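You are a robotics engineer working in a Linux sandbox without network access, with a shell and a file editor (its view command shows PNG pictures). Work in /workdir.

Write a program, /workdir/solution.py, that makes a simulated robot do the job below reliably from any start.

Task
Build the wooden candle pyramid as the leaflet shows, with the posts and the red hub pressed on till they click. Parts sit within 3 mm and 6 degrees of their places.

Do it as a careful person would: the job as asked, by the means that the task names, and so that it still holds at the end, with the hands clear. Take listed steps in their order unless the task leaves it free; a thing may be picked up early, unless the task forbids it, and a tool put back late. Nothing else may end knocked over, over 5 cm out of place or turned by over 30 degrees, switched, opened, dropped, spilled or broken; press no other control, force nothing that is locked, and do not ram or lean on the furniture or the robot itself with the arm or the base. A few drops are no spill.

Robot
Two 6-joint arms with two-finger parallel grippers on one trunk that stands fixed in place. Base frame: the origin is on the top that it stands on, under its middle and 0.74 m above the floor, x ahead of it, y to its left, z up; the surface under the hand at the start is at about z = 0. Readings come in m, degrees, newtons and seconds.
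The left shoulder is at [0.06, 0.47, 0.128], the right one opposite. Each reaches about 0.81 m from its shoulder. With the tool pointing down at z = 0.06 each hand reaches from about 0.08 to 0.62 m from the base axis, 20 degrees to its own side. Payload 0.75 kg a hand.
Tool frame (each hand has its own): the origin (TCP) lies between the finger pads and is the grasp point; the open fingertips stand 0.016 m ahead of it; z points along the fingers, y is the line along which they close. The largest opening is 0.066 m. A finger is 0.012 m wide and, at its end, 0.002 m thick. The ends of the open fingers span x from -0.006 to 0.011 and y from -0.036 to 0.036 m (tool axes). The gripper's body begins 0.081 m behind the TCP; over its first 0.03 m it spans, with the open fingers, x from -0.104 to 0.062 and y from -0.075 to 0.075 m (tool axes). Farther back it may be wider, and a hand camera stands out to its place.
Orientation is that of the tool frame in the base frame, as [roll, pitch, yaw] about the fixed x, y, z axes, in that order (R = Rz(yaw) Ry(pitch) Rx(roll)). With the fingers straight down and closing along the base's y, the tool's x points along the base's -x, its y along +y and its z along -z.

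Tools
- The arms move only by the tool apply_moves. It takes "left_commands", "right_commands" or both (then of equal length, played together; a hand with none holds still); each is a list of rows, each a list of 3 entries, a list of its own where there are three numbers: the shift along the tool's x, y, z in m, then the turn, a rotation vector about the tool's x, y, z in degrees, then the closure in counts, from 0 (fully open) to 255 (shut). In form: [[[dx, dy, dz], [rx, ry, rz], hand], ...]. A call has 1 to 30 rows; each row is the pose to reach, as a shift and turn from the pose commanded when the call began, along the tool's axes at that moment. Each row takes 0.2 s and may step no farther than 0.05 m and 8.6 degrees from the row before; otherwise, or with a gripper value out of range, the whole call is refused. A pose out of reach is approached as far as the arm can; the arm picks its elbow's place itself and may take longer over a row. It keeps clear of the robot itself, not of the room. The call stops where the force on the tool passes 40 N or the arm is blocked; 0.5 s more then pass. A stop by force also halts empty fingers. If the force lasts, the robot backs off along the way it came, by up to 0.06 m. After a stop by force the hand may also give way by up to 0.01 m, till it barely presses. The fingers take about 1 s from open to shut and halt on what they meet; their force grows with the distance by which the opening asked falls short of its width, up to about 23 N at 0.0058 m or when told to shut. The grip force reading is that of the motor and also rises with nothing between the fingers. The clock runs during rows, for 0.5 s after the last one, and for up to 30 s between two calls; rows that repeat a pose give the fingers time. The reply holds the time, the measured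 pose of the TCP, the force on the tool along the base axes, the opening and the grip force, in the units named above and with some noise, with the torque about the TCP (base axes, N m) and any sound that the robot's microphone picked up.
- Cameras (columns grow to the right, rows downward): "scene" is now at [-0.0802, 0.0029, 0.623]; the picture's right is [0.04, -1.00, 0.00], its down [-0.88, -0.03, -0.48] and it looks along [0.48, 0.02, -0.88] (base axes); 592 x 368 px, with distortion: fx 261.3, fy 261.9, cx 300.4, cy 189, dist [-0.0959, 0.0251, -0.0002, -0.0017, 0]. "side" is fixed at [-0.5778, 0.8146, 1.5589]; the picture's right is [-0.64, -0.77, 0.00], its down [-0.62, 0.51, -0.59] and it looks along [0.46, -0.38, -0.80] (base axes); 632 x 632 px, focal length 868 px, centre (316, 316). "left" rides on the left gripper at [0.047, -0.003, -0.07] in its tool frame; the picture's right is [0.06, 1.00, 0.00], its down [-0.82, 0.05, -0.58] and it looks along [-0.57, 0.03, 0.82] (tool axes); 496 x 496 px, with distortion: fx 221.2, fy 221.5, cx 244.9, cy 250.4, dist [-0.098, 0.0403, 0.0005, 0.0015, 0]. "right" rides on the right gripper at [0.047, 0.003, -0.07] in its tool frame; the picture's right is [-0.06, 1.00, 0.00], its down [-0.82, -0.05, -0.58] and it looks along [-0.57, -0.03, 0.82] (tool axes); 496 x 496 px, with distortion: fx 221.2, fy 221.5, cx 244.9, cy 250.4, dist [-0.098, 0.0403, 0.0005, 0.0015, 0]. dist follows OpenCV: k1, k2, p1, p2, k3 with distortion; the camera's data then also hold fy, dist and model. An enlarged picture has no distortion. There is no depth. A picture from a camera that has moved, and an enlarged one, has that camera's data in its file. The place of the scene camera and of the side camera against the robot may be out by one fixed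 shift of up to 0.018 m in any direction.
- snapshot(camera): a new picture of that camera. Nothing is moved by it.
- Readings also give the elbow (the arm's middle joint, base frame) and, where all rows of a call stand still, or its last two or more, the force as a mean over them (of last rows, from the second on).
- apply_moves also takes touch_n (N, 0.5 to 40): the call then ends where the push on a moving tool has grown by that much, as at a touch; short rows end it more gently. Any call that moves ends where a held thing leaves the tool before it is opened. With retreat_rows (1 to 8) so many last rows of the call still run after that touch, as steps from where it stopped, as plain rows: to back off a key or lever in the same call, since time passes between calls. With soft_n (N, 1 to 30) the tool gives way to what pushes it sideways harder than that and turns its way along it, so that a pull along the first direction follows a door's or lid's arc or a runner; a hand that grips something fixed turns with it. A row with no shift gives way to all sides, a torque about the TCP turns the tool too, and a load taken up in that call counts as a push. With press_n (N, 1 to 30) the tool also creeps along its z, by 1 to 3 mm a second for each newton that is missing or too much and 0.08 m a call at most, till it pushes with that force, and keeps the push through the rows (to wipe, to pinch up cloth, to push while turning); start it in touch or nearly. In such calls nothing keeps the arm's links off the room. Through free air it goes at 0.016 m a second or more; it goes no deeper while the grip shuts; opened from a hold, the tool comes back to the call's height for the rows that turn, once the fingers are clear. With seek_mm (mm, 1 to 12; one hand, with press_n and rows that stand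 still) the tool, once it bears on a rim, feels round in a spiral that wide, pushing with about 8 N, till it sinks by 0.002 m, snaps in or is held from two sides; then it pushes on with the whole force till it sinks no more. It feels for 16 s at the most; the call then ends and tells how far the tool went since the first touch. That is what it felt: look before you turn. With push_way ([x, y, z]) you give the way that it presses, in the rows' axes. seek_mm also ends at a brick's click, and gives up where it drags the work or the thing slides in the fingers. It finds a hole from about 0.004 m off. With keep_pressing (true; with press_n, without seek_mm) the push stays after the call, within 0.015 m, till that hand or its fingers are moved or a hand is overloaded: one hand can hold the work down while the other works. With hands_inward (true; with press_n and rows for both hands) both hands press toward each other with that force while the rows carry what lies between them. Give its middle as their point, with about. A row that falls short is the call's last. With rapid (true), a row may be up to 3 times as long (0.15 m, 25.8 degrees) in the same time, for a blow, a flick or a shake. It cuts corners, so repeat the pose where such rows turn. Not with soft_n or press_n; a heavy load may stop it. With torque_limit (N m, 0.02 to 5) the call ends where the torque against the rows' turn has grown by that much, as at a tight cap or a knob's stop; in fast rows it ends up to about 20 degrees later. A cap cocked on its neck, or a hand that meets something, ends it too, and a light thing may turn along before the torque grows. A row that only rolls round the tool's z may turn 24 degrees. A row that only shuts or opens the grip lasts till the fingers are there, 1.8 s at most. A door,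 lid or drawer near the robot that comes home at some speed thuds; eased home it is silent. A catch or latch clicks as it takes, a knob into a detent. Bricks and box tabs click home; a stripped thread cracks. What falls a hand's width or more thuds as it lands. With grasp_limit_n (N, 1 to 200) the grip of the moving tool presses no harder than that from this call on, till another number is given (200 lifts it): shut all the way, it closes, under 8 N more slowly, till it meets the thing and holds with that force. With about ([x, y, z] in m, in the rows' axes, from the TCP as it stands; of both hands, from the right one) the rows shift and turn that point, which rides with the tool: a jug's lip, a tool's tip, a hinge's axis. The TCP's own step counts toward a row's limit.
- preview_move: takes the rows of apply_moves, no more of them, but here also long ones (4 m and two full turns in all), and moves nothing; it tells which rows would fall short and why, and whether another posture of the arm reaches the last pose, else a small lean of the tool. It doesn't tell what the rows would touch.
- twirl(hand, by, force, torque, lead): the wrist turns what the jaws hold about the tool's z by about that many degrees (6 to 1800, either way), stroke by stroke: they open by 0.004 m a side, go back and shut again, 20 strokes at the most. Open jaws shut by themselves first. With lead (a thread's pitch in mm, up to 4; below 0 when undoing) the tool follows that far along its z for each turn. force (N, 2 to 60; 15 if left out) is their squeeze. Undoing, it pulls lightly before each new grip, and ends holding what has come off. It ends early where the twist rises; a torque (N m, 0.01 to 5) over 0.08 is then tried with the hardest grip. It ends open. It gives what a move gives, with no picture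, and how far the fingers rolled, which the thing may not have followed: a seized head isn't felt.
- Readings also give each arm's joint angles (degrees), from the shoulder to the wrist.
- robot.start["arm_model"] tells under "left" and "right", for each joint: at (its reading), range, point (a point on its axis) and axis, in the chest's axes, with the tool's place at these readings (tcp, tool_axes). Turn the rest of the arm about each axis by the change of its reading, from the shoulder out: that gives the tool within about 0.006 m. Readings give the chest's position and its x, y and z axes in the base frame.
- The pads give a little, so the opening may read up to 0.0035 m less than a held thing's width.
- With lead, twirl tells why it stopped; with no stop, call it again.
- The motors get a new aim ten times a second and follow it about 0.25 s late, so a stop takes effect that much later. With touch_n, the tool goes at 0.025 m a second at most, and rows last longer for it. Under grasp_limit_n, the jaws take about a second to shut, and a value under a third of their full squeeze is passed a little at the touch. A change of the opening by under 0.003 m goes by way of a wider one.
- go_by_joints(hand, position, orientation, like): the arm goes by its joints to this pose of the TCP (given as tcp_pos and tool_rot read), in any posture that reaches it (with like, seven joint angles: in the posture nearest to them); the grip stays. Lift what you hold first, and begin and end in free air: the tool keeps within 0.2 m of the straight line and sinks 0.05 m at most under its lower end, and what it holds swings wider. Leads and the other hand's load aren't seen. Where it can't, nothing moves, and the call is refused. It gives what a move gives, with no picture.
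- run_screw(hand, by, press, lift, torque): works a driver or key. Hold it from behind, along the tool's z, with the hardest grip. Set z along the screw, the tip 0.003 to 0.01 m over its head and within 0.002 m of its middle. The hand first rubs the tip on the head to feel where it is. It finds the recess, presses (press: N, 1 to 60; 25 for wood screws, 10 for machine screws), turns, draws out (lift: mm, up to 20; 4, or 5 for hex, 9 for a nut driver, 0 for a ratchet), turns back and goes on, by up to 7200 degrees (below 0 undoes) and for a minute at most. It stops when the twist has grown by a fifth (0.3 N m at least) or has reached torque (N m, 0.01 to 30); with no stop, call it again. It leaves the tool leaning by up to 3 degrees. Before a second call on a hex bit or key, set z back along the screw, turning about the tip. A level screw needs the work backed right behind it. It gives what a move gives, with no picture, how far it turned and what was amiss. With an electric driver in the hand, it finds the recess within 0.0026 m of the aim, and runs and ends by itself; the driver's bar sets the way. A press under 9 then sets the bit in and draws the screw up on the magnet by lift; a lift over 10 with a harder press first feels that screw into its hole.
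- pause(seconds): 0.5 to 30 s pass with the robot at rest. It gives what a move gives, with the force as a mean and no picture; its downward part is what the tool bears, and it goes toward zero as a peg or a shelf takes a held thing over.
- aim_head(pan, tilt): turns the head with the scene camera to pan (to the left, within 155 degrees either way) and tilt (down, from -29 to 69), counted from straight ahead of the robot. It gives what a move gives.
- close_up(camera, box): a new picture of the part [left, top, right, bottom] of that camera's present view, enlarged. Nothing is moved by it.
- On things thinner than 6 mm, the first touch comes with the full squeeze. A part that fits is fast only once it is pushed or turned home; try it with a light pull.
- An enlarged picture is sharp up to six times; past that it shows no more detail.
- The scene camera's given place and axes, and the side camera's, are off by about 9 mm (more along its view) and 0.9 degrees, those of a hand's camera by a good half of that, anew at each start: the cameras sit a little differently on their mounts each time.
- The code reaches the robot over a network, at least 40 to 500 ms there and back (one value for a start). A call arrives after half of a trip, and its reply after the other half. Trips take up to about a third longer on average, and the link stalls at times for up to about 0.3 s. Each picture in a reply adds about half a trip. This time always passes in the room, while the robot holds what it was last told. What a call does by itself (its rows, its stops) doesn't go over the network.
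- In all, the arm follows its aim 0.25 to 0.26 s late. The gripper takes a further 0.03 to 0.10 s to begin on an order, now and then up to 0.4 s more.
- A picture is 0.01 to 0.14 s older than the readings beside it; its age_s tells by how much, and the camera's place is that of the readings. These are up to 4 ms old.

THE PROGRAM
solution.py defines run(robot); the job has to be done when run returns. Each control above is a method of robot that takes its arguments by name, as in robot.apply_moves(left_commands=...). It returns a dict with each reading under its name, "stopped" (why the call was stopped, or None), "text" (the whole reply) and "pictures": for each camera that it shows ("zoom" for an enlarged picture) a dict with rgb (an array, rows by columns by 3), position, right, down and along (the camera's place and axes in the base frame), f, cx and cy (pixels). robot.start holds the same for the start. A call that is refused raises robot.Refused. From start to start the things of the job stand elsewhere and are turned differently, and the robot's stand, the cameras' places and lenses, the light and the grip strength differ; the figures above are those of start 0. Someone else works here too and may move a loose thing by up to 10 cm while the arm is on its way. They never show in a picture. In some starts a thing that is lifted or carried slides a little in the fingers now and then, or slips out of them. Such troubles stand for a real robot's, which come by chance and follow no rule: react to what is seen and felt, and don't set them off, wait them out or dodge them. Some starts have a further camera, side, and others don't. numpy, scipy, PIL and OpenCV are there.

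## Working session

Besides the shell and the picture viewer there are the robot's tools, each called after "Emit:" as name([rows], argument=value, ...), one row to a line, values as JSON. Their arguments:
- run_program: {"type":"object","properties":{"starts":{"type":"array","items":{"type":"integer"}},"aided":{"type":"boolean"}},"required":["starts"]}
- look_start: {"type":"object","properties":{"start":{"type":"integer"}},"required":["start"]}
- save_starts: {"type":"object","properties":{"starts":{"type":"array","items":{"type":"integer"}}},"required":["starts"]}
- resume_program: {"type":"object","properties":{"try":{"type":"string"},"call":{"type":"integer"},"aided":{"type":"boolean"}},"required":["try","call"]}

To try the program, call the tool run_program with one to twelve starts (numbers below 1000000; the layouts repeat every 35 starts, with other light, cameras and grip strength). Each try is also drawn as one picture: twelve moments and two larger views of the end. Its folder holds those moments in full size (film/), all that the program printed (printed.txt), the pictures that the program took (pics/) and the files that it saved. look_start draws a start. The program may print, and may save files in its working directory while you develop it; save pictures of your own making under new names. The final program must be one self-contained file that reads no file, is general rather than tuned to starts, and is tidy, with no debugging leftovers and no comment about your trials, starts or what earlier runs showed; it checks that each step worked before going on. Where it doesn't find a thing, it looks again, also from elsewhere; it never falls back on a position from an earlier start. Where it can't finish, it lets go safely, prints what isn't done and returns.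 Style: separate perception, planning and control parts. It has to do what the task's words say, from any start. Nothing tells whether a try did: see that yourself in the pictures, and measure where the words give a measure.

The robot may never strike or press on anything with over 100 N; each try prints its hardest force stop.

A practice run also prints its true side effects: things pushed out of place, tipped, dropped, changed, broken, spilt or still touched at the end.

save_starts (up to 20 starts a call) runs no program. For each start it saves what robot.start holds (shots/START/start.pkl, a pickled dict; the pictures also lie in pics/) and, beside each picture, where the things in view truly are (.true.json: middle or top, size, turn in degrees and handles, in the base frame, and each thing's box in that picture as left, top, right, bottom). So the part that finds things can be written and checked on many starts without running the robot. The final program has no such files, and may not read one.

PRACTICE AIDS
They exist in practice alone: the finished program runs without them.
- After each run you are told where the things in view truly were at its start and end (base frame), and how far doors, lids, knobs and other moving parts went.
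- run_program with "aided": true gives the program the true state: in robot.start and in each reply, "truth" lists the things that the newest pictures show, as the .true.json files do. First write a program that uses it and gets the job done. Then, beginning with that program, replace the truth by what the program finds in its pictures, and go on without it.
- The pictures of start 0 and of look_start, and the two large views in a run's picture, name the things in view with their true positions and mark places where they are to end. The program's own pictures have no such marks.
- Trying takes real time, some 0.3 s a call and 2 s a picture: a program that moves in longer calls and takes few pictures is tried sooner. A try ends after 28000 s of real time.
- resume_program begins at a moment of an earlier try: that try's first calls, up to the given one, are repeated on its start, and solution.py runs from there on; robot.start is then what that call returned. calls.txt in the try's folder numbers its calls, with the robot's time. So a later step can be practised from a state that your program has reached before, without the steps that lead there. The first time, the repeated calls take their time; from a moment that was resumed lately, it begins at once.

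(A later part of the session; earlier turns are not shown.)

```bash
cd /workdir; cat src/a_geometry.py src/b_solids.py src/c_parts.py
```

```text
"""Builds the wooden candle pyramid. Lengths are in mm and angles in degrees throughout."""
import collections
import functools
import itertools
import operator

import cv2
import numpy as np
from scipy import ndimage
from scipy.spatial import ConvexHull
from scipy.spatial.transform import Rotation

# ======================================================================================
# Geometry
# ======================================================================================

X, Y, Z = np.eye(3)
FIRST = operator.itemgetter(0)


def rot(vector):
    """Rotation matrix of a rotation vector."""
    return cv2.Rodrigues(np.radians(np.asarray(vector, float)))[0]


def rotvec(matrix):
    return Rotation.from_matrix(matrix[:3, :3]).as_rotvec(degrees=True)


def pose(turn=None, place=(0, 0, 0)):
    result = np.eye(4)
    if turn is not None:
        result[:3, :3] = turn
    result[:3, 3] = place
    return result


def shift(x=0.0, y=0.0, z=0.0):
    return pose(None, (x, y, z))


def spin(angle):
    return pose(rot(Z * angle))


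def moved(frame, by):
    return pose(frame[:3, :3], frame[:3, 3] + by)


def inverse(frame):
    return pose(frame[:3, :3].T, -frame[:3, :3].T @ frame[:3, 3])


def carry(frame, points):
    return np.asarray(points, float) @ frame[:3, :3].T + frame[:3, 3]


def nudge(frame, step):
    """The frame shifted (step[:3]) and turned (step[3:]) in its own axes."""
    return frame @ pose(rot(step[3:]), step[:3])


def difference(frame, other):
    """The step that nudges frame onto other."""
    between = inverse(frame) @ other
    return np.r_[between[:3, 3], rotvec(between)]


def norm(vector):
    return float(np.linalg.norm(vector))


def unit(vector):
    return vector / np.maximum(np.linalg.norm(vector, axis=-1, keepdims=True), 1e-12)


def wrap(angle, period=360.0):
    return (angle + period / 2) % period - period / 2


def bearing(vector):
    return float(np.degrees(np.arctan2(vector[1], vector[0])))


def heading(angle):
    return rot(Z * angle) @ X


def angle_between(first, second):
    return float(np.degrees(np.arccos(np.clip(unit(first) @ unit(second), -1, 1))))


def turn_between(first, second):
    """The shortest rotation that takes one direction to another."""
    return rot(unit(np.cross(first, second)) * angle_between(first, second))


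def tilt_of(frame):
    return angle_between(frame[:3, 2], Z)


def yaw_of(frame):
    return bearing(turn_between(frame[:3, 2], Z) @ frame[:3, 0])


def grid(*axes):
    return np.stack(np.meshgrid(*axes, indexing='ij'), -1).reshape(-1, len(axes)).astype(float)


def skew(vector):
    return np.array([[0, -vector[2], vector[1]], [vector[2], 0, -vector[0]], [-vector[1], vector[0], 0]])


def adjoint(frame):
    """Maps a step in this frame's axes to the same motion as a step of its parent."""
    result = np.zeros((6, 6))
    result[:3, :3] = result[3:, 3:] = frame[:3, :3]
    result[:3, 3:] = np.radians(skew(frame[:3, 3]) @ frame[:3, :3])
    return result


# ======================================================================================
# Solids: what a thing looks like from a given place
# ======================================================================================

TABLE, WOOD, RED, WHITE, BLACK, BRASS, STEEL, HOLE, BROWN, GRIPPER, PAPER = range(11)


class Solid:
    """A rigid shape of turned pieces and convex blocks, each surface with a material."""

    def __init__(self):
        self.bands = np.zeros((0, 7))
        self.blocks = []
        self.lines = np.zeros((0, 2, 3))
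        self._bounds = None

    def turned(self, profile, material, at=(0, 0)):
        """Adds a piece turned about a vertical axis; a profile point is (r, z[, new material])."""
        for first, second in zip(profile, profile[1:]):
            material = first[2] if len(first) > 2 else material
            self.bands = np.vstack([self.bands, [*at, *first[:2], *second[:2], material]])
        return self

    def block(self, corners, material):
        corners = np.asarray(corners, float)
        hull = ConvexHull(corners)
        self.blocks.append((np.unique(hull.equations.round(5), axis=0), material, corners))
        for face, others in enumerate(hull.neighbors):
            for k, other in enumerate(others):
                if other > face and hull.equations[face, :3] @ hull.equations[other, :3] < 0.9995:
                    self.lines = np.vstack([self.lines, [corners[np.delete(hull.simplices[face], k)]]])
        return self

    def slab(self, outline, low, high, material, frame=np.eye(4)):
        return self.block(carry(frame, [(*point, z) for point in outline for z in (low, high)]), material)

    def box(self, xs, ys, zs, material, frame=np.eye(4)):
        return self.block(carry(frame, list(itertools.product(xs, ys, zs))), material)

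    def corners(self):
        """Points whose hull holds the solid."""
        ring = np.array([heading(angle) for angle in range(0, 360, 30)])
        rings = [ring * r + (x, y, z) for x, y, r0, z0, r1, z1, _ in self.bands for r, z in ((r0, z0), (r1, z1))]
        return np.vstack(rings + [corners for _, _, corners in self.blocks])

    def bounds(self):
        """Middle and radius of a ball that holds the solid."""
        if self._bounds is None:
            points = self.corners()
            middle = (points.min(0) + points.max(0)) / 2
            self._bounds = middle, np.linalg.norm(points - middle, axis=1).max() + 1
        return self._bounds

    def cloud(self, spacing):
        """Points all over the surface."""
        points = [corners for _, _, corners in self.blocks]
        for start, end in self.lines:
            points.append(np.linspace(start, end, int(norm(end - start) / spacing) + 2)[1:-1])
        for planes, _, corners in self.blocks:
            inner = grid(*(np.arange(low + spacing / 2, high, spacing) for low, high in zip(corners.min(0), corners.max(0))))
            depth = inner @ planes[:, :3].T + planes[:, 3]
            skin = inner - planes[depth.argmax(1), :3] * depth.max(1)[:, None]
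            points.append(skin[(depth.max(1) < 0) & (depth.max(1) > -spacing)])
        for x, y, r0, z0, r1, z1, _ in self.bands:
            for r, z in np.linspace((r0, z0), (r1, z1), int(np.hypot(r1 - r0, z1 - z0) / spacing) + 2)[1:]:
                angle = np.linspace(0, 2 * np.pi, int(2 * np.pi * r / spacing) + 4, endpoint=False)
                points.append(np.c_[x + r * np.cos(angle), y + r * np.sin(angle), np.full_like(angle, z)])
        return np.vstack(points)

    def distance(self, points):
        """How far at least each point lies outside the solid."""
        result = np.full(len(points), np.inf)
        if len(self.bands):
            x, y, r0, z0, r1, z1, _ = self.bands[self.bands[:, 3] != self.bands[:, 5]].T
            out = np.hypot(points[:, :1] - x, points[:, 1:2] - y) - np.maximum(r0, r1)
            up = np.abs(points[:, 2:] - (z0 + z1) / 2) - np.abs(z1 - z0) / 2
            result = (np.hypot(out.clip(0), up.clip(0)) + np.maximum(out, up).clip(None, 0)).min(1, initial=np.inf)
        for planes, _, _ in self.blocks:
            result = np.minimum(result, (points @ planes[:, :3].T + planes[:, 3]).max(1))
        return result

    def cast(self, origin, rays):
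        """Distance, material and normal of the first surface on each ray."""
        count = len(rays)
        far, material, normal = np.full(count, np.inf), np.full(count, TABLE), np.zeros((count, 3))
        with np.errstate(all='ignore'):
            if len(self.bands):
                far, material, normal = self._cast_bands(origin, rays)
            for planes, stuff, _ in self.blocks:
                slope = rays @ planes[:, :3].T
                reach = -(planes[:, :3] @ origin + planes[:, 3]) / slope
                entering = np.where(slope < 0, reach, -np.inf)
                face, enter = entering.argmax(1), entering.max(1)
                hit = (enter < np.where(slope >= 0, reach, np.inf).min(1)) & (enter > 0) & (enter < far)
                far[hit], material[hit], normal[hit] = enter[hit], stuff, planes[face[hit], :3]
        return far, material, normal

    def _cast_bands(self, origin, rays):
        x, y, r0, z0, r1, z1, stuff = self.bands.T
        flat = np.abs(z1 - z0) < 1e-6
        ox, oy, oz = origin[0] - x, origin[1] - y, origin[2] - z0
        dx, dy, dz = rays[:, :1], rays[:, 1:2], rays[:, 2:]
        taper = np.where(flat, 0, (r1 - r0) / (z1 - z0))
        radius = r0 + taper * oz
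        a = dx * dx + dy * dy - (taper * dz) ** 2
        b = ox * dx + oy * dy - radius * taper * dz
        root = np.sqrt(b * b - a * (ox * ox + oy * oy - radius ** 2))
        level = -oz / dz
        off = np.hypot(ox + level * dx, oy + level * dy)
        best = np.where(flat & (level > 0) & ((off - r0) * (off - r1) <= 0), level, np.inf)
        for reach in ((-b - root) / a, (-b + root) / a):
            height = oz + reach * dz
            hit = ~flat & (reach > 0) & (height * (height - z1 + z0) <= 0) & (reach < best)
            best = np.where(hit, reach, best)
        band = best.argmin(1)
        far = best[np.arange(len(rays)), band]
        spot = origin + rays * np.where(np.isfinite(far), far, 0)[:, None]
        outward = unit(spot[:, :2] - self.bands[band, :2])
        normal = unit(np.c_[outward * (z1 - z0)[band, None], (r0 - r1)[band]])
        return far, np.where(np.isfinite(far), stuff[band], TABLE).astype(int), normal

    def contours(self, eye, spacing):
        """Points and directions of all lines that may show as edges from the eye."""
        points, tangents, lines, rings = [], [], list(self.lines), set()
        for x, y, r0, z0, r1, z1, _ in self.bands:
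            rings.update([(x, y, r0, z0), (x, y, r1, z1)])
            away = np.hypot(eye[0] - x, eye[1] - y)
            if abs(z1 - z0) > 1e-6:
                cosine = (r0 + (r1 - r0) * (eye[2] - z0) / (z1 - z0)) / max(away, 1e-6)
                for side in (-1, 1) if abs(cosine) < 1 else ():
                    angle = np.arctan2(eye[1] - y, eye[0] - x) + side * np.arccos(cosine)
                    c, s = np.cos(angle), np.sin(angle)
                    lines.append(np.array([[x + r0 * c, y + r0 * s, z0], [x + r1 * c, y + r1 * s, z1]]))
        for x, y, r, z in rings:
            if r > 0:
                angle = np.linspace(0, 2 * np.pi, max(8, int(2 * np.pi * r / spacing)), endpoint=False)
                c, s = np.cos(angle), np.sin(angle)
                points.append(np.c_[x + r * c, y + r * s, np.full_like(c, z)])
                tangents.append(np.c_[-s, c, 0 * c])
        for start, end in lines:
            count = int(norm(end - start) / spacing + 0.6)
            if count:
                points.append(start + np.outer((np.arange(count) + 0.5) / count, end - start))
                tangents.append(np.tile(unit(end - start), (count, 1)))
        return np.vstack(points), np.vstack(tangents)


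# ======================================================================================
# The kit. Each part's origin lies in the face on which it rests once it is fitted.
# ======================================================================================

PLATE_TOP, WASHER_TOP, CUP_FLOOR, DISC_TOP, POST_SHOULDER, HUB_SEAT, HUB_TOP = 16, 19, 18, 8, 105, 140, 16
POST_SPAN, CUP_SPAN, PEG_RING, SLOT_RING = 74, 82, 34, 21
PEG_BEARINGS = (-90, 30, 150)
BLADE_TWIST, RACK_TOP, SHAFT_TOP = 28.6, 20, 152
FINGER_TIP = 16


def make_base():
    solid = Solid().turned([(103, 0), (104.8, 1.3), (104.8, 8.4), (103.5, 10.2), (101.6, 10.3, RED),
                            (102.15, 11), (100.6, 12.1, WOOD), (100.3, 14.8), (99.2, 16),
                            (13.75, 16, BRASS), (13.75, 19), (2.93, 19), (2.93, 30), (1.95, 31), (0, 31)], WOOD)
    for side in (-1, 1):
        solid.turned([(3.95, 16), (3.95, 27), (2.75, 28.2), (0, 28.2)], WOOD, (side * POST_SPAN, 0))
        solid.turned([(13.2, 16), (16.8, 18.15), (8.9, 18.3), (8.9, 29.2), (0, 29.2)], BRASS, (0, side * CUP_SPAN))
    return solid


def make_turntable():
    solid = Solid().turned([(0, 0), (49.4, 0), (50, 0.6), (50, 3.1, RED), (50.3, 4), (50, 4.95, WHITE), (50, 7.1),
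                            (49.4, 8), (10.3, 8, WOOD), (10.3, 12), (6, 20.5), (7, 26), (7, 78), (3, 86.1, STEEL),
                            (2.95, 150.6), (1.6, 152), (0, 152)], WHITE)
    for angle in PEG_BEARINGS:
        solid.turned([(2.4, 8), (2.4, 14.8), (1.7, 15.8), (0, 15.8)], BRASS, heading(angle)[:2] * PEG_RING)
    return solid


def make_snowman():
    return Solid().turned([(0, 0), (10.3, 0), (11.5, 2.9), (11.5, 14.5), (10.75, 19), (9.6, 22), (7.1, 24.6, RED),
                           (7.85, 26.2), (6.85, 28.1), (6.2, 28.1, WHITE), (7.85, 31.5), (7.8, 34.5), (7, 37.5),
                           (5.9, 39, BLACK), (9, 39), (9, 40.5), (5.75, 40.5), (6.1, 50), (0, 50)], WHITE)


def make_post():
    return Solid().turned([(0, 0), (11, 0), (11, 14), (6.5, 19), (8.95, 24), (9, 28, RED), (9.75, 29), (9, 30, WOOD),
                           (9.05, 33.5), (6.5, 50), (6.5, 74), (8.95, 82), (8.95, 87, RED), (9.75, 88),
                           (8.95, 89, WOOD), (8.95, 105), (3.95, 105), (3.95, 119.8), (2.85, 121), (0, 121)], WOOD)


def make_candle():
    return Solid().turned([(0, 0), (6.35, 0), (7, 0.9), (7, 47), (2, 55), (0, 55)], RED)


def make_crossbar():
    solid = Solid().box((-90, 90), (-11, 11), (0, 12), RED)
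    for x, radius in ((-POST_SPAN, 4.4), (0, 3.7), (POST_SPAN, 4.4)):
        solid.turned([(radius, 12.02), (0, 12.02)], HOLE, (x, 0))
    return solid


def make_hub():
    solid = Solid().turned([(0, 0), (30, 0), (30, 16), (7.4, 16, BRASS), (7.4, 31.7), (3, 35), (4.5, 39),
                            (1.1, 44), (0, 44)], RED)
    for angle in range(0, 360, 60):
        solid.box((17.55, 24.45), (-2.45, 2.45), (15.95, 16.02), HOLE, spin(angle))
    return solid


def make_vane():
    solid = Solid().box((-5.9, 35.9), (-4.25, 4.25), (0, 10.2), WOOD)
    peg = [(x, y, z) for x in (-1, 1) for y in (-1, 1) for z in (0, -12)]
    tip = [(x * 2.2, y * 1.2, -13.2) for x in (-1, 1) for y in (-1, 1)]
    solid.block(np.vstack([np.array(peg) * (3.15, 2.15, 1), tip]), WOOD)
    blade = shift(z=5) @ pose(rot(X * BLADE_TWIST))
    edge = [(28, 9), (77.6, 20.4), (82.6, 19.6), (94.4, 13), (96.1, 9.7)]
    solid.slab(edge + [(x, -y) for x, y in edge], -1.15, 1.15, WOOD, blade)
    middle = np.array([74.1, 0])
    for angle in range(0, 360, 72):
        rim = [middle + heading(angle + turn)[:2] * r for turn, r in ((-36, 3.83), (0, 9.25), (36, 3.83))]
        solid.slab([middle] + rim, 1.15, 1.2, RED, blade)
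    return solid


def make_rack():
    solid = Solid().box((-20, 20), (-150, 150), (0, RACK_TOP), BROWN)
    for y in range(-125, 126, 50):
        solid.box((-3.5, 3.5), (y - 2.5, y + 2.5), (RACK_TOP - 0.05, RACK_TOP + 0.02), HOLE)
    return solid


def make_leaflet():
    """The card leans back; its origin is the middle of its front edge."""
    return Solid().slab([(0, 0), (195, 0), (151, 262)], -211, 211, PAPER, pose(rot(X * 90)))


@functools.lru_cache(64)
def make_fingers(gap, knuckles=True):
    """The two fingers in the tool's frame."""
    solid = Solid()
    tip = [(x, y, FINGER_TIP) for x in (-3, 7) for y in (0, 1.7)]
    root = [(-19.6, 4.6, -30), (-19.6, 22.4, -30), (16, 5.5, -30), (16, 22.4, -30)]
    knuckle = list(itertools.product((-27, 26), (4, 27), (-31, -81)))
    for side in (-1, 1):
        for corners in (tip + root, knuckle)[:1 + knuckles]:
            solid.block((np.array(corners) + Y * gap / 2) * (1, side, 1), GRIPPER)
    return solid


def make_palm():
    """The gripper's rail, motor and two cameras, in the tool's frame."""
    solid = Solid().box((-22, 22), (-75, 75), (-114, -81), GRIPPER).box((-30, 24), (-21, 21), (-165, -110), GRIPPER)
    housing = [(-58, -118), (-97, -98), (-114, -124), (-74, -148), (-24, -140), (-24, -120)]
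    return solid.box((22, 62), (-11, 11), (-98, -69), GRIPPER).slab(housing, -23, 23, GRIPPER, pose(rot(X * 90)))


def make_links():
    """The arm's links, each in the frame of the joint that moves it."""
    links = ([((-45, 45), (-52, 52), (-55, 25))],
             [((-22, 22), (-52, 52), (-20, 50)), ((-17, 17), (-17, 17), (50, 290)), ((-20, 82), (-50, 50), (268, 322))],
             [((-20, 20), (-50, 50), (-20, 45)), ((-17, 17), (-17, 17), (45, 200))],
             [((-24, 28), (-32, 32), (-100, 16))],
             [((-45, 20), (-24, 24), (-20, 45))])
    return [functools.reduce(lambda solid, box: solid.box(*box, GRIPPER), boxes, Solid()) for boxes in links]


def make_stand():
    """The fixed parts of the robot: the arms' feet and the head's mast."""
    solid = Solid().turned([(48, 0), (48, 60), (28, 60), (28, 125), (0, 125)], GRIPPER)
    solid.box((-24, 24), (-24, 24), (0, 520), GRIPPER, pose(rot(Y * -19.5), (0, 0, 110)))
    for y in (-470, 470):
        solid.turned([(106, 0), (106, 14), (70, 14), (70, 78), (0, 78)], GRIPPER, (60, y))
        solid.box((-130, 0), (y - 50, y + 50), (0, 50), GRIPPER)
    return solid


def make_room(low, high, walled):
    """What lies beyond the table's edges: a wall, or else a neighbour that is to be left alone."""
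    solid = Solid()
    for turn, edge, wall in zip((0, 90, 180, 270), (high[0], high[1], -low[0], -low[1]), walled):
        solid.box((edge, edge + 3000), (-3000, 3000), (-5, 1500 if wall else 5), PAPER, spin(turn))
    return solid


def lying(z, pitch, roll=0.0):
    return pose(rot(Y * pitch) @ rot(X * roll), Z * z)


class Kind:
    """A sort of thing. It looks the same after a turn by its period; a period of 0 means it is round.

    Its rests are the ways in which it stays on a level surface, the usual one first."""

    def __init__(self, name, count, solid, colour, period, rests=(np.eye(4),)):
        self.name, self.count, self.solid, self.colour = name, count, solid, colour
        self.period, self.rests = period, rests
        self.cloud = solid.cloud(max(8, solid.bounds()[1] / 15))

    def yaws(self, rest):
        """The headings in which it looks different enough to be searched for."""
        if self is LEAFLET:
            return range(-30, 31, 3)
        if tilt_of(rest) < 1 and self.period < 180 or self is BASE:
            return [0]
        return np.arange(0, self.period if self.period == 180 else 360, min(10, 600 / self.solid.bounds()[1]))


UPRIGHT = np.eye(4)
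LEAFLET = Kind('leaflet', 1, make_leaflet(), PAPER, 360)
BASE = Kind('base', 1, make_base(), WOOD, 180)
RACK = Kind('rack', 1, make_rack(), BROWN, 180)
TURNTABLE = Kind('turntable', 1, make_turntable(), WHITE, 120, (UPRIGHT, lying(50, 108.5)))
CROSSBAR = Kind('crossbar', 1, make_crossbar(), RED, 180, (UPRIGHT, lying(11, 0, 90)))
HUB = Kind('hub', 1, make_hub(), RED, 60, (UPRIGHT, lying(30, 90), lying(32.4, 134)))
VANE = Kind('vane', 6, make_vane(), WOOD, 360, (lying(13, 9.7, -31.5), lying(5.5, -7.7, -79), lying(13, 3.8, 158)))
POST = Kind('post', 2, make_post(), WOOD, 0, (UPRIGHT, lying(11.3, 91.2)))
SNOWMAN = Kind('snowman', 3, make_snowman(), WHITE, 0, (UPRIGHT, lying(12.8, 95.5)))
CANDLE = Kind('candle', 2, make_candle(), RED, 0, (UPRIGHT, lying(7, 90)))
KINDS = (LEAFLET, BASE, RACK, TURNTABLE, CROSSBAR, HUB, VANE, POST, SNOWMAN, CANDLE)
RACK_SEATS = [shift(y=y) @ spin(yaw) @ lying(RACK_TOP + 1, 4) for y in range(-125, 126, 50) for yaw in (0, 180)]
PALM, LINKS, STAND = make_palm(), make_links(), make_stand()

# The leaflet's steps after the base: which kind goes onto which, and where.
STEPS = ((TURNTABLE, BASE, [shift(z=WASHER_TOP)]),
         (SNOWMAN, TURNTABLE, [spin(angle) @ shift(PEG_RING, 0, DISC_TOP) for angle in PEG_BEARINGS]),
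         (POST, BASE, [shift(x, 0, PLATE_TOP) for x in (-POST_SPAN, POST_SPAN)]),
         (CANDLE, BASE, [shift(0, y, CUP_FLOOR) for y in (-CUP_SPAN, CUP_SPAN)]),
         (CROSSBAR, BASE, [shift(z=PLATE_TOP + POST_SHOULDER)]),
         (HUB, TURNTABLE, [shift(z=HUB_SEAT)]),
         (VANE, HUB, [spin(angle) @ shift(SLOT_RING, 0, HUB_TOP) for angle in range(0, 360, 60)]))
```

```bash
cd /workdir; cat src/d_vision.py src/e_arm.py src/f_belief.py
```

```text
# ======================================================================================
# Perception: pictures, and fitting a solid's outline to them
# ======================================================================================

def ramp(value, width):
    return 0.5 + 0.5 * np.tanh(value / (2 * width))


class Palette:
    """One camera's colour cast, taken from the green of the table."""

    def __init__(self, rgb):
        self.cast = np.array([-0.17, -0.2], np.float32)
        for _ in range(3):
            red, blue, light = self.tones(rgb[::3, ::3])
            green = (red < 0.09) & (np.abs(blue) < 0.14) & (light > 3.8)
            if green.mean() > 0.03:
                self.cast += [np.median(red[green]), np.median(blue[green])]

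    def tones(self, rgb):
        logs = np.log(rgb.astype(np.float32) + 6)
        return logs[..., 0] - logs[..., 1] - self.cast[0], logs[..., 2] - logs[..., 1] - self.cast[1], logs.max(-1)

    def likeness(self, rgb):
        """For each material, how much each pixel looks like it (0 to 1)."""
        rgb = cv2.GaussianBlur(rgb, (0, 0), 0.6)
        red, blue, light = self.tones(rgb)
        glare, burnt = ramp(light - 5.5, 0.02), ramp(rgb[..., 1] - np.float32(240), 4)
        grey = ramp(red - 0.1, 0.02) * ramp(0.38 - red, 0.03) * ramp(blue + 0.07, 0.03)
        dark = ramp(4.1 - light, 0.1)
        looks = np.empty((11,) + red.shape, np.float32)
        looks[TABLE] = ramp(0.12 - red, 0.02) * ramp(blue + 0.25, 0.04) * (1 - glare)
        looks[WOOD] = (ramp(red - 0.23 + 0.15 * glare + 0.3 * burnt, 0.03) * ramp(0.72 - red, 0.04)
                       * ramp(0.02 + 0.15 * burnt - blue, 0.03) * ramp(blue + 0.62, 0.05))
        looks[RED] = ramp(red - 0.63, 0.05) * ramp(blue + 0.25, 0.05)
        looks[WHITE] = looks[PAPER] = np.maximum(grey, glare * ramp(blue + 0.07, 0.03)) * ramp(light - 4.2, 0.1)
        looks[BLACK] = looks[GRIPPER] = ramp(4.35 - light, 0.1) * ramp(0.5 - red, 0.05) * ramp(red - 0.07, 0.03)
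        looks[BRASS] = ramp(red - 0.05, 0.05) * ramp(-0.5 - blue + 0.3 * glare, 0.06)
        looks[STEEL] = ramp(red - 0.04, 0.03) * ramp(0.4 - red, 0.03) * ramp(blue + 0.15, 0.04)
        looks[HOLE] = np.maximum(dark, 0.4 * looks[RED])
        looks[BROWN] = ramp(red - 0.4, 0.03) * ramp(0.72 - red, 0.04) * ramp(blue + 0.24, 0.03)
        return looks


class View:
    """An undistorted picture. Points are given in the camera's frame."""

    def __init__(self, picture, palette):
        self.focal, self.centre = picture['f'], np.array([picture['cx'], picture['cy']])
        self.rgb = picture['rgb']
        if 'dist' in picture:
            lens = np.array([[self.focal, 0, self.centre[0]], [0, picture['fy'], self.centre[1]], [0, 0, 1]])
            plain = np.array([[self.focal, 0, self.centre[0]], [0, self.focal, self.centre[1]], [0, 0, 1]])
            self.rgb = cv2.undistort(self.rgb, lens, np.array(picture['dist']), None, plain)
        self.size = np.array(self.rgb.shape[1::-1])
        self.colour = cv2.cvtColor(self.rgb.astype(np.float32) / 255, cv2.COLOR_RGB2Lab)
        self.looks = palette.likeness(self.rgb)

    def project(self, points):
        return points[..., :2] / np.maximum(points[..., 2:], 1e-3) * self.focal + self.centre

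    def rays(self, pixels):
        return unit(np.c_[(pixels - self.centre) / self.focal, np.ones(len(pixels))])

    def holds(self, pixels, margin=3):
        return ((pixels >= margin) & (pixels < self.size - 1 - margin)).all(-1)

    def like(self, material, pixels):
        column, row = np.moveaxis(np.clip(np.rint(pixels), 0, self.size - 1).astype(int), -1, 0)
        return self.looks[material, row, column]


def cast_all(bodies, rays):
    """Distance, material, normal and index of the first of the (solid, frame) pairs on each ray."""
    count = len(rays)
    far, material, normal, which = np.full(count, np.inf), np.full(count, TABLE), np.zeros((count, 3)), np.full(count, -1)
    for index, (solid, frame) in enumerate(bodies):
        middle, radius = solid.bounds()
        middle = carry(frame, middle)
        near = np.flatnonzero(middle @ middle - np.maximum(rays @ middle, 0) ** 2 < radius ** 2)
        if len(near):
            reach, stuff, facing = solid.cast(inverse(frame)[:3, 3], rays[near] @ frame[:3, :3])
            first = reach < far[near]
            near = near[first]
            far[near], material[near], normal[near], which[near] = reach[first], stuff[first], facing[first], index
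    return far, material, normal, which


class Outline:
    """Points on the visible edges of a solid in one view, with the material on either side."""

    def __init__(self, view, solid, frame, others=(), count=260):
        self.view = view
        eye = inverse(frame)[:3, 3]
        scale = norm(carry(frame, solid.bounds()[0])) / view.focal
        points, tangents = solid.contours(eye, max(2.5 * scale, solid.bounds()[1] / 45))
        keep = view.holds(view.project(carry(frame, points)))
        points, tangents = points[keep], tangents[keep]
        keep = solid.cast(eye, unit(points - eye))[0] > np.linalg.norm(points - eye, axis=1) - 0.6
        points, tangents = points[keep], tangents[keep]
        seen = carry(frame, points)
        pixels = view.project(seen)
        along = unit(view.project(carry(frame, points + 0.1 * tangents)) - pixels)
        normals = np.c_[-along[:, 1], along[:, 0]]
        bodies = [(solid, frame), *others]
        back, front = (cast_all(bodies, view.rays(pixels + side * normals)) for side in (-0.8, 0.8))
        distance = np.linalg.norm(seen, axis=1)
        hidden = np.zeros(len(points), bool)
        for side in (-3, 3) if len(others) else ():
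            far, material = cast_all(others, view.rays(pixels + side * normals))[:2]
            hidden |= (far < distance - 1.5) | ((material == GRIPPER) & (far < distance + 12))
        with np.errstate(invalid='ignore'):
            step = np.abs(back[0] - front[0]) > 5
        crease = (back[2] * front[2]).sum(1) < 0.45
        shows = (back[1] != front[1]) | ((step | crease) & (back[1] != GRIPPER))
        keep = np.flatnonzero(shows & ~hidden & ((back[3] == 0) | (front[3] == 0)))
        keep = keep[np.linspace(0, len(keep) - 1, min(count, len(keep))).astype(int)]
        self.points, self.pixels, self.normals = points[keep], pixels[keep], normals[keep]
        self.sides = np.c_[back[1][keep], front[1][keep]]
        self.own = np.c_[back[3][keep] == 0, front[3][keep] == 0]
        self.plain = self.sides[:, 0] == self.sides[:, 1]
        self.frame, self.scale = frame, scale

    def search(self, reach, choices=4):
        """Finds the likeliest picture edges across each point."""
        view, steps = self.view, np.arange(-reach - 3, reach + 4)
        line = self.pixels[:, None] + self.normals[:, None] * steps[:, None]
        along = np.c_[self.normals[:, 1], -self.normals[:, 0]][:, None]
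        colour = sum(cv2.remap(view.colour, (line + along * aside).astype(np.float32), None, cv2.INTER_LINEAR,
                               borderMode=cv2.BORDER_REPLICATE) for aside in (-1.5, 0, 1.5)) / 3
        slope = np.linalg.norm((colour[:, 2:] - colour[:, :-2]) * (0.6, 1, 1), axis=2)
        before, peak, after = slope[:, 1:-3], slope[:, 2:-2], slope[:, 3:-1]
        offset = steps[3:-3] + np.clip(0.5 * (before - after) / np.minimum(before - 2 * peak + after, -1e-6), -0.5, 0.5)
        score = ((peak >= before) & (peak > after) & (peak > 1.2)) * peak / (peak + 4)
        length = 2 * reach + 1
        for side, starts in enumerate(((0, 1, 2), (4, 5, 6))):
            mine, theirs = (view.like(self.sides[:, k, None], line) for k in (side, 1 - side))
            near = np.max([mine[:, k:k + length] for k in starts], axis=0)
            alien = 1 - np.min([theirs[:, k:k + length] for k in starts], axis=0)
            score = score * np.where(self.own[:, side, None], 0.1 + 0.9 * near, 0.15 + 0.85 * np.maximum(near, 0.6 * alien))
        lighter = colour[:, 5:-1, 0] - colour[:, 1:-5, 0]
        gloomy = np.isin(self.sides, (HOLE, BLACK, GRIPPER)).astype(int)
        score = score * np.where(lighter * (gloomy[:, :1] - gloomy[:, 1:]) < 0, 0.2, 1)
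        score = score * np.where(self.plain, 0.5, 1)[:, None]
        best = np.argsort(-score / (1 + (offset / reach) ** 2), axis=1)[:, :choices]
        self.offsets, self.scores = np.take_along_axis(offset, best, 1), np.take_along_axis(score, best, 1)
        return self

    def agreement(self):
        return float((self.scores / (1 + (self.offsets / 2.5) ** 2)).max(1).mean()) if len(self.points) else 0.0

    def misses(self, frame, blur):
        """Each point's distance from its best edge, that edge's score, and how a step moves the point."""
        seen = carry(frame, self.points)
        gaps = self.offsets - ((self.view.project(seen) - self.pixels) * self.normals).sum(1)[:, None]
        best = (self.scores / (1 + (gaps / blur) ** 2)).argmax(1)[:, None]
        gain = self.view.focal / seen[:, 2:]
        push = (gain * np.c_[self.normals, -(self.normals * seen[:, :2]).sum(1) / seen[:, 2]]) @ frame[:3, :3]
        return (np.take_along_axis(gaps, best, 1)[:, 0], np.take_along_axis(self.scores, best, 1)[:, 0],
                np.c_[push, np.radians(np.cross(self.points, push))])

    def scan(self, offsets, width):
        """How well the colours on both sides of the outline agree with each shift (camera frame)."""
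        use = np.flatnonzero(~self.plain)
        use = use[::max(1, len(use) // 70)]
        if len(use) < 6:
            return np.zeros(len(offsets))
        pixels = self.view.project(carry(self.frame, self.points[use]) + offsets[:, None])
        agree = 1
        for side, sign in enumerate((-1, 1)):
            probe = pixels + sign * width * self.normals[use]
            mine, theirs = (self.view.like(self.sides[use, k], probe) for k in (side, 1 - side))
            agree = agree * np.where(self.own[use, side], mine, np.maximum(mine, 0.6 * (1 - theirs)))
        return (agree * self.view.holds(pixels)).mean(1)


class Fit:
    """A solid's frame in the camera, refined on its edges from a start and a Gaussian prior."""

    ROUNDS = ((12, (8, 5, 3)), (6, (3, 2, 1.5)), (3, (1.2, 0.9, 0.9)))

    def __init__(self, sights, prior, spread, start=None, rounds=ROUNDS):
        self.frame = prior if start is None else start
        self.support, self.count, self.surprise = 0.0, 0, 0.0
        stiffness = np.linalg.inv(spread)
        for reach, blurs in rounds:
            outlines = [Outline(view, solid, self.frame, others) for view, solid, others in sights]
            self.outlines = outlines = [line.search(reach) for line in outlines if len(line.points) >= 8]
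            if not outlines:
                self.support = 0.0
                return
            for blur in blurs:
                gap, score, slopes = map(np.concatenate, zip(*(line.misses(self.frame, blur) for line in outlines)))
                weight = score / (1 + (gap / blur) ** 2) ** 2 * min(1, 30 / len(gap))
                self.information, pull = slopes.T @ (slopes * weight[:, None]), slopes.T @ (weight * gap)
                step = np.linalg.solve(self.information + stiffness, pull + stiffness @ difference(self.frame, prior))
                self.frame, self.pull = nudge(self.frame, step), pull - self.information @ step
        worth = np.where(np.concatenate([line.plain for line in outlines]), 0.3, 1)
        found = np.minimum(score / worth.clip(0.5) / 0.35, 1) / (1 + (gap / 1.3) ** 4)
        self.support, self.count = float(found @ worth / worth.sum()), float(worth.sum())
        step = difference(prior, self.frame)
        self.surprise = float(np.sqrt(step @ stiffness @ step))

    def merit(self):
        return self.support * self.count / (self.count + 10) - 0.002 * self.surprise ** 2

    def trusted(self):
        return self.support > 0.5 and self.count >= 14 and self.surprise < 7


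# ======================================================================================
# The arms' kinematics
# ======================================================================================

SIDES = {'left': 1, 'right': -1}
ELBOW = np.array([59.55, 0, 300])
FOREARM, WRIST_TO_TCP = 300, 199.8
JOINT_AXES = (Z, Y, Y, Z, Y, Z)
JOINT_RANGE = np.array([(-170, 170), (-100, 68), (16, 170), (-170, 170), (-100, 122), (-170, 170)])


class Kinematics:
    """One arm. Its joints turn about z, y, y, z, y, z; with all at zero it points straight up."""

    def __init__(self, side):
        self.shoulder = np.array([60, 470 * side, 128.0])
        self.links = (self.shoulder, 0 * Z, ELBOW, FOREARM * Z, 0 * Z, 0 * Z)

    def frames(self, joints):
        """The frame after each joint, and last the tool's."""
        frames = [np.eye(4)]
        for link, axis, angle in zip(self.links, JOINT_AXES, joints):
            frames.append(frames[-1] @ pose(rot(axis * angle), link))
        return frames[1:] + [frames[-1] @ shift(z=WRIST_TO_TCP)]

    def forward(self, joints):
        return self.frames(joints)[-1]

    def jacobian(self, joints):
        """The tool's step, in its own axes, for a degree of each joint."""
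        *frames, tool = self.frames(joints)
        axes = np.array([frame[:3, :3] @ axis for frame, axis in zip(frames, JOINT_AXES)])
        levers = tool[:3, 3] - np.array([frame[:3, 3] for frame in frames])
        return np.c_[np.radians(np.cross(axes, levers)) @ tool[:3, :3], axes @ tool[:3, :3]].T

    def solve(self, tool, strict=True):
        """The joints for a tool pose, elbow up and wrist bent down. Too far gives None, or else the nearest."""
        wrist = tool[:3, 3] - WRIST_TO_TCP * tool[:3, 2] - self.shoulder
        out, upper = np.hypot(wrist[0], wrist[1]), norm(ELBOW)
        cosine = (out ** 2 + wrist[2] ** 2 - upper ** 2 - FOREARM ** 2) / (2 * upper * FOREARM)
        if abs(cosine) > 1 and strict:
            return None
        cosine = min(max(cosine, -1), 1)
        bend, offset = np.arccos(cosine), np.arctan2(ELBOW[0], ELBOW[2])
        lean = np.arctan2(out, wrist[2]) - np.arctan2(FOREARM * np.sin(bend), upper + FOREARM * cosine)
        swing, lean, bend = bearing(wrist), np.degrees(lean - offset), np.degrees(bend + offset)
        rest = (rot(Z * swing) @ rot(Y * (lean + bend))).T @ tool[:3, :3]
        return np.array([swing, lean, bend, bearing(rest[:, 2]), np.degrees(np.arccos(np.clip(rest[2, 2], -1, 1))),
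                         bearing((-rest[2, 0], rest[2, 1]))])


def aimed(yaw, pitch=0.0, roll=0.0):
    """A tool orientation: fingers down, leaning by pitch toward yaw, with the camera behind them."""
    return rot(Z * yaw) @ rot(Y * (180 - pitch)) @ rot(X * roll)


# ======================================================================================
# Perception: one joint belief about where the hands, the cameras and the things are
# ======================================================================================

class Body:
    """Anything with a pose. Its uncertain frame follows a known link from its parent."""

    def __init__(self, belief, kind=None):
        self.belief, self.kind = belief, kind
        self.parent, self.link, self.frame, self.slack = None, np.eye(4), np.eye(4), None
        self.slot = belief.enrol(self)

    def world(self):
        local = self.link @ self.frame
        return local if self.parent is None else self.parent.world() @ local

    def slopes(self):
        """The step, in its own axes, that each unknown of the belief gives this body."""
        result = np.zeros((6, len(self.belief.spread)))
        if self.parent is not None:
            result = adjoint(inverse(self.link @ self.frame)) @ self.parent.slopes()
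        result[:, self.slot] += np.eye(6)
        return result

    def correct(self, step):
        self.frame = nudge(self.frame, step)

    def put(self, parent, frame, doubt, about=None):
        """Forgets what was known and sets the body anew."""
        self.parent, self.frame = parent, frame
        self.belief.spread[self.slot, :] = self.belief.spread[:, self.slot] = 0
        self.loosen(doubt, about)
        return self

    def loosen(self, doubt, about=None):
        """Adds doubt: shifts and turns in the frame `about`, by default the parent's axes at the body."""
        about = shift(*self.frame[:3, 3]) if about is None else about
        steps = adjoint(inverse(self.frame) @ about) * doubt
        self.belief.spread[self.slot, self.slot] += steps @ steps.T

    def fade(self, keep, doubt):
        """Lets a passing error die away and a new one of the same size take its place."""
        self.frame = nudge(np.eye(4), keep * difference(np.eye(4), self.frame))
        self.belief.spread[self.slot, :] *= keep
        self.belief.spread[:, self.slot] *= keep
        self.belief.spread[self.slot, self.slot] += (1 - keep ** 2) * np.diag(np.square(doubt))


class Linkage(Body):
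    """An arm's end. Its unknowns are the offsets of the joints from their readings."""

    def __init__(self, belief, kinematics):
        super().__init__(belief)
        self.kinematics, self.joints, self.offsets = kinematics, np.zeros(6), np.zeros(6)
        belief.spread[self.slot, self.slot] = np.diag(np.square([0.8, 0.6, 0.8, 2.5, 1.5, 2.5]))

    def world(self):
        return self.kinematics.forward(self.joints + self.offsets)

    def slopes(self):
        result = np.zeros((6, len(self.belief.spread)))
        result[:, self.slot] = self.kinematics.jacobian(self.joints + self.offsets)
        return result

    def correct(self, step):
        self.offsets = self.offsets + step


class Belief:
    """A Kalman filter with six unknowns for each body."""

    MODEL_ERROR = np.diag(np.square([0.12, 0.12, 0.12, 0.12, 0.12, 0.12]))

    def __init__(self):
        self.bodies, self.spread = [], np.zeros((0, 0))

    def enrol(self, body):
        self.bodies.append(body)
        self.spread = np.pad(self.spread, (0, 6))
        return slice(len(self.spread) - 6, len(self.spread))

    def between(self, viewer, body):
        """The body's frame in the viewer's, its covariance, and its slopes."""
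        frame = inverse(viewer.world()) @ body.world()
        slopes = body.slopes() - adjoint(inverse(frame)) @ viewer.slopes()
        return frame, slopes @ self.spread @ slopes.T, slopes

    def learn(self, viewer, body, seen, information, pull=np.zeros(6)):
        """Takes in a measurement: the body's frame as seen, and how firmly each step of it is held."""
        frame, spread, slopes = self.between(viewer, body)
        temper = np.linalg.inv(np.eye(6) + information @ self.MODEL_ERROR)
        information = temper @ information
        pull = temper @ pull + information @ difference(frame, seen)
        gain = self.spread @ slopes.T @ np.linalg.inv(np.eye(6) + information @ spread)
        for other, step in zip(self.bodies, (gain @ pull).reshape(-1, 6)):
            other.correct(step)
        self.spread = self.spread - gain @ information @ slopes @ self.spread
        self.spread = (self.spread + self.spread.T) / 2


class Seat:
    """A place in the pyramid for one part."""

    def __init__(self, kind, parent, frame):
        self.kind, self.parent, self.frame, self.part = kind, parent, frame, None

    def world(self):
        return self.parent.world() @ self.frame

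    def nearest(self, frame):
        """Of the frames in which a part fills this seat, the one nearest to the given frame."""
        yaw = yaw_of(inverse(self.world()) @ frame)
        return self.world() @ spin(yaw - wrap(yaw, self.kind.period) if self.kind.period >= 180 else yaw)

    def takes(self, frame):
        """Whether a part at this frame sits in it."""
        step = difference(self.nearest(frame), frame)
        return norm(step[:3]) < 3 and norm(step[3:]) < 9


class Scene:
    """The kit, those of its things whose places are known, and what stands round them."""

    def __init__(self, rig):
        self.hands, self.head = rig.hands, rig.head
        self.kit = [Body(rig.belief, kind) for kind in KINDS for _ in range(kind.count)]
        self.seats = [Seat(kind, self.one(parent), frame) for kind, parent, frames in STEPS for frame in frames]
        self.things, self.room, self.table = [], [], None

    def all(self, kind):
        return [thing for thing in self.things if thing.kind is kind]

    def one(self, kind):
        return next(thing for thing in self.kit if thing.kind is kind)

    def lost(self):
        return [thing for thing in self.kit if thing not in self.things]

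    def loose(self, kind):
        return [thing for thing in self.all(kind) if thing.parent is None]

    def free(self, kind=None):
        return [seat for seat in self.seats if seat.part is None and kind in (None, seat.kind)]

    def family(self, body):
        """The thing and all that is fitted to it."""
        return [body] + [member for thing in self.things if thing.parent is body for member in self.family(thing)]

    def forget(self, body):
        gone = self.family(body)
        self.things = [thing for thing in self.things if thing not in gone]

    def shapes(self, *without):
        """The solids and frames of all but these things and hands."""
        shapes = [(thing.kind.solid, thing.world()) for thing in self.things if thing not in without]
        arms = [shape for hand in self.hands.values() if hand not in without for shape in hand.shapes()]
        return shapes + arms + [(STAND, np.eye(4))] + self.room

    def clearance(self, kind, frame, *without):
        """How far a thing put there would be from all else; below 0 it would overlap."""
        points = carry(frame, kind.cloud[::len(kind.cloud) // 200 + 1])
        return min(solid.distance(carry(inverse(other), points)).min() for solid, other in self.shapes(*without))
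```

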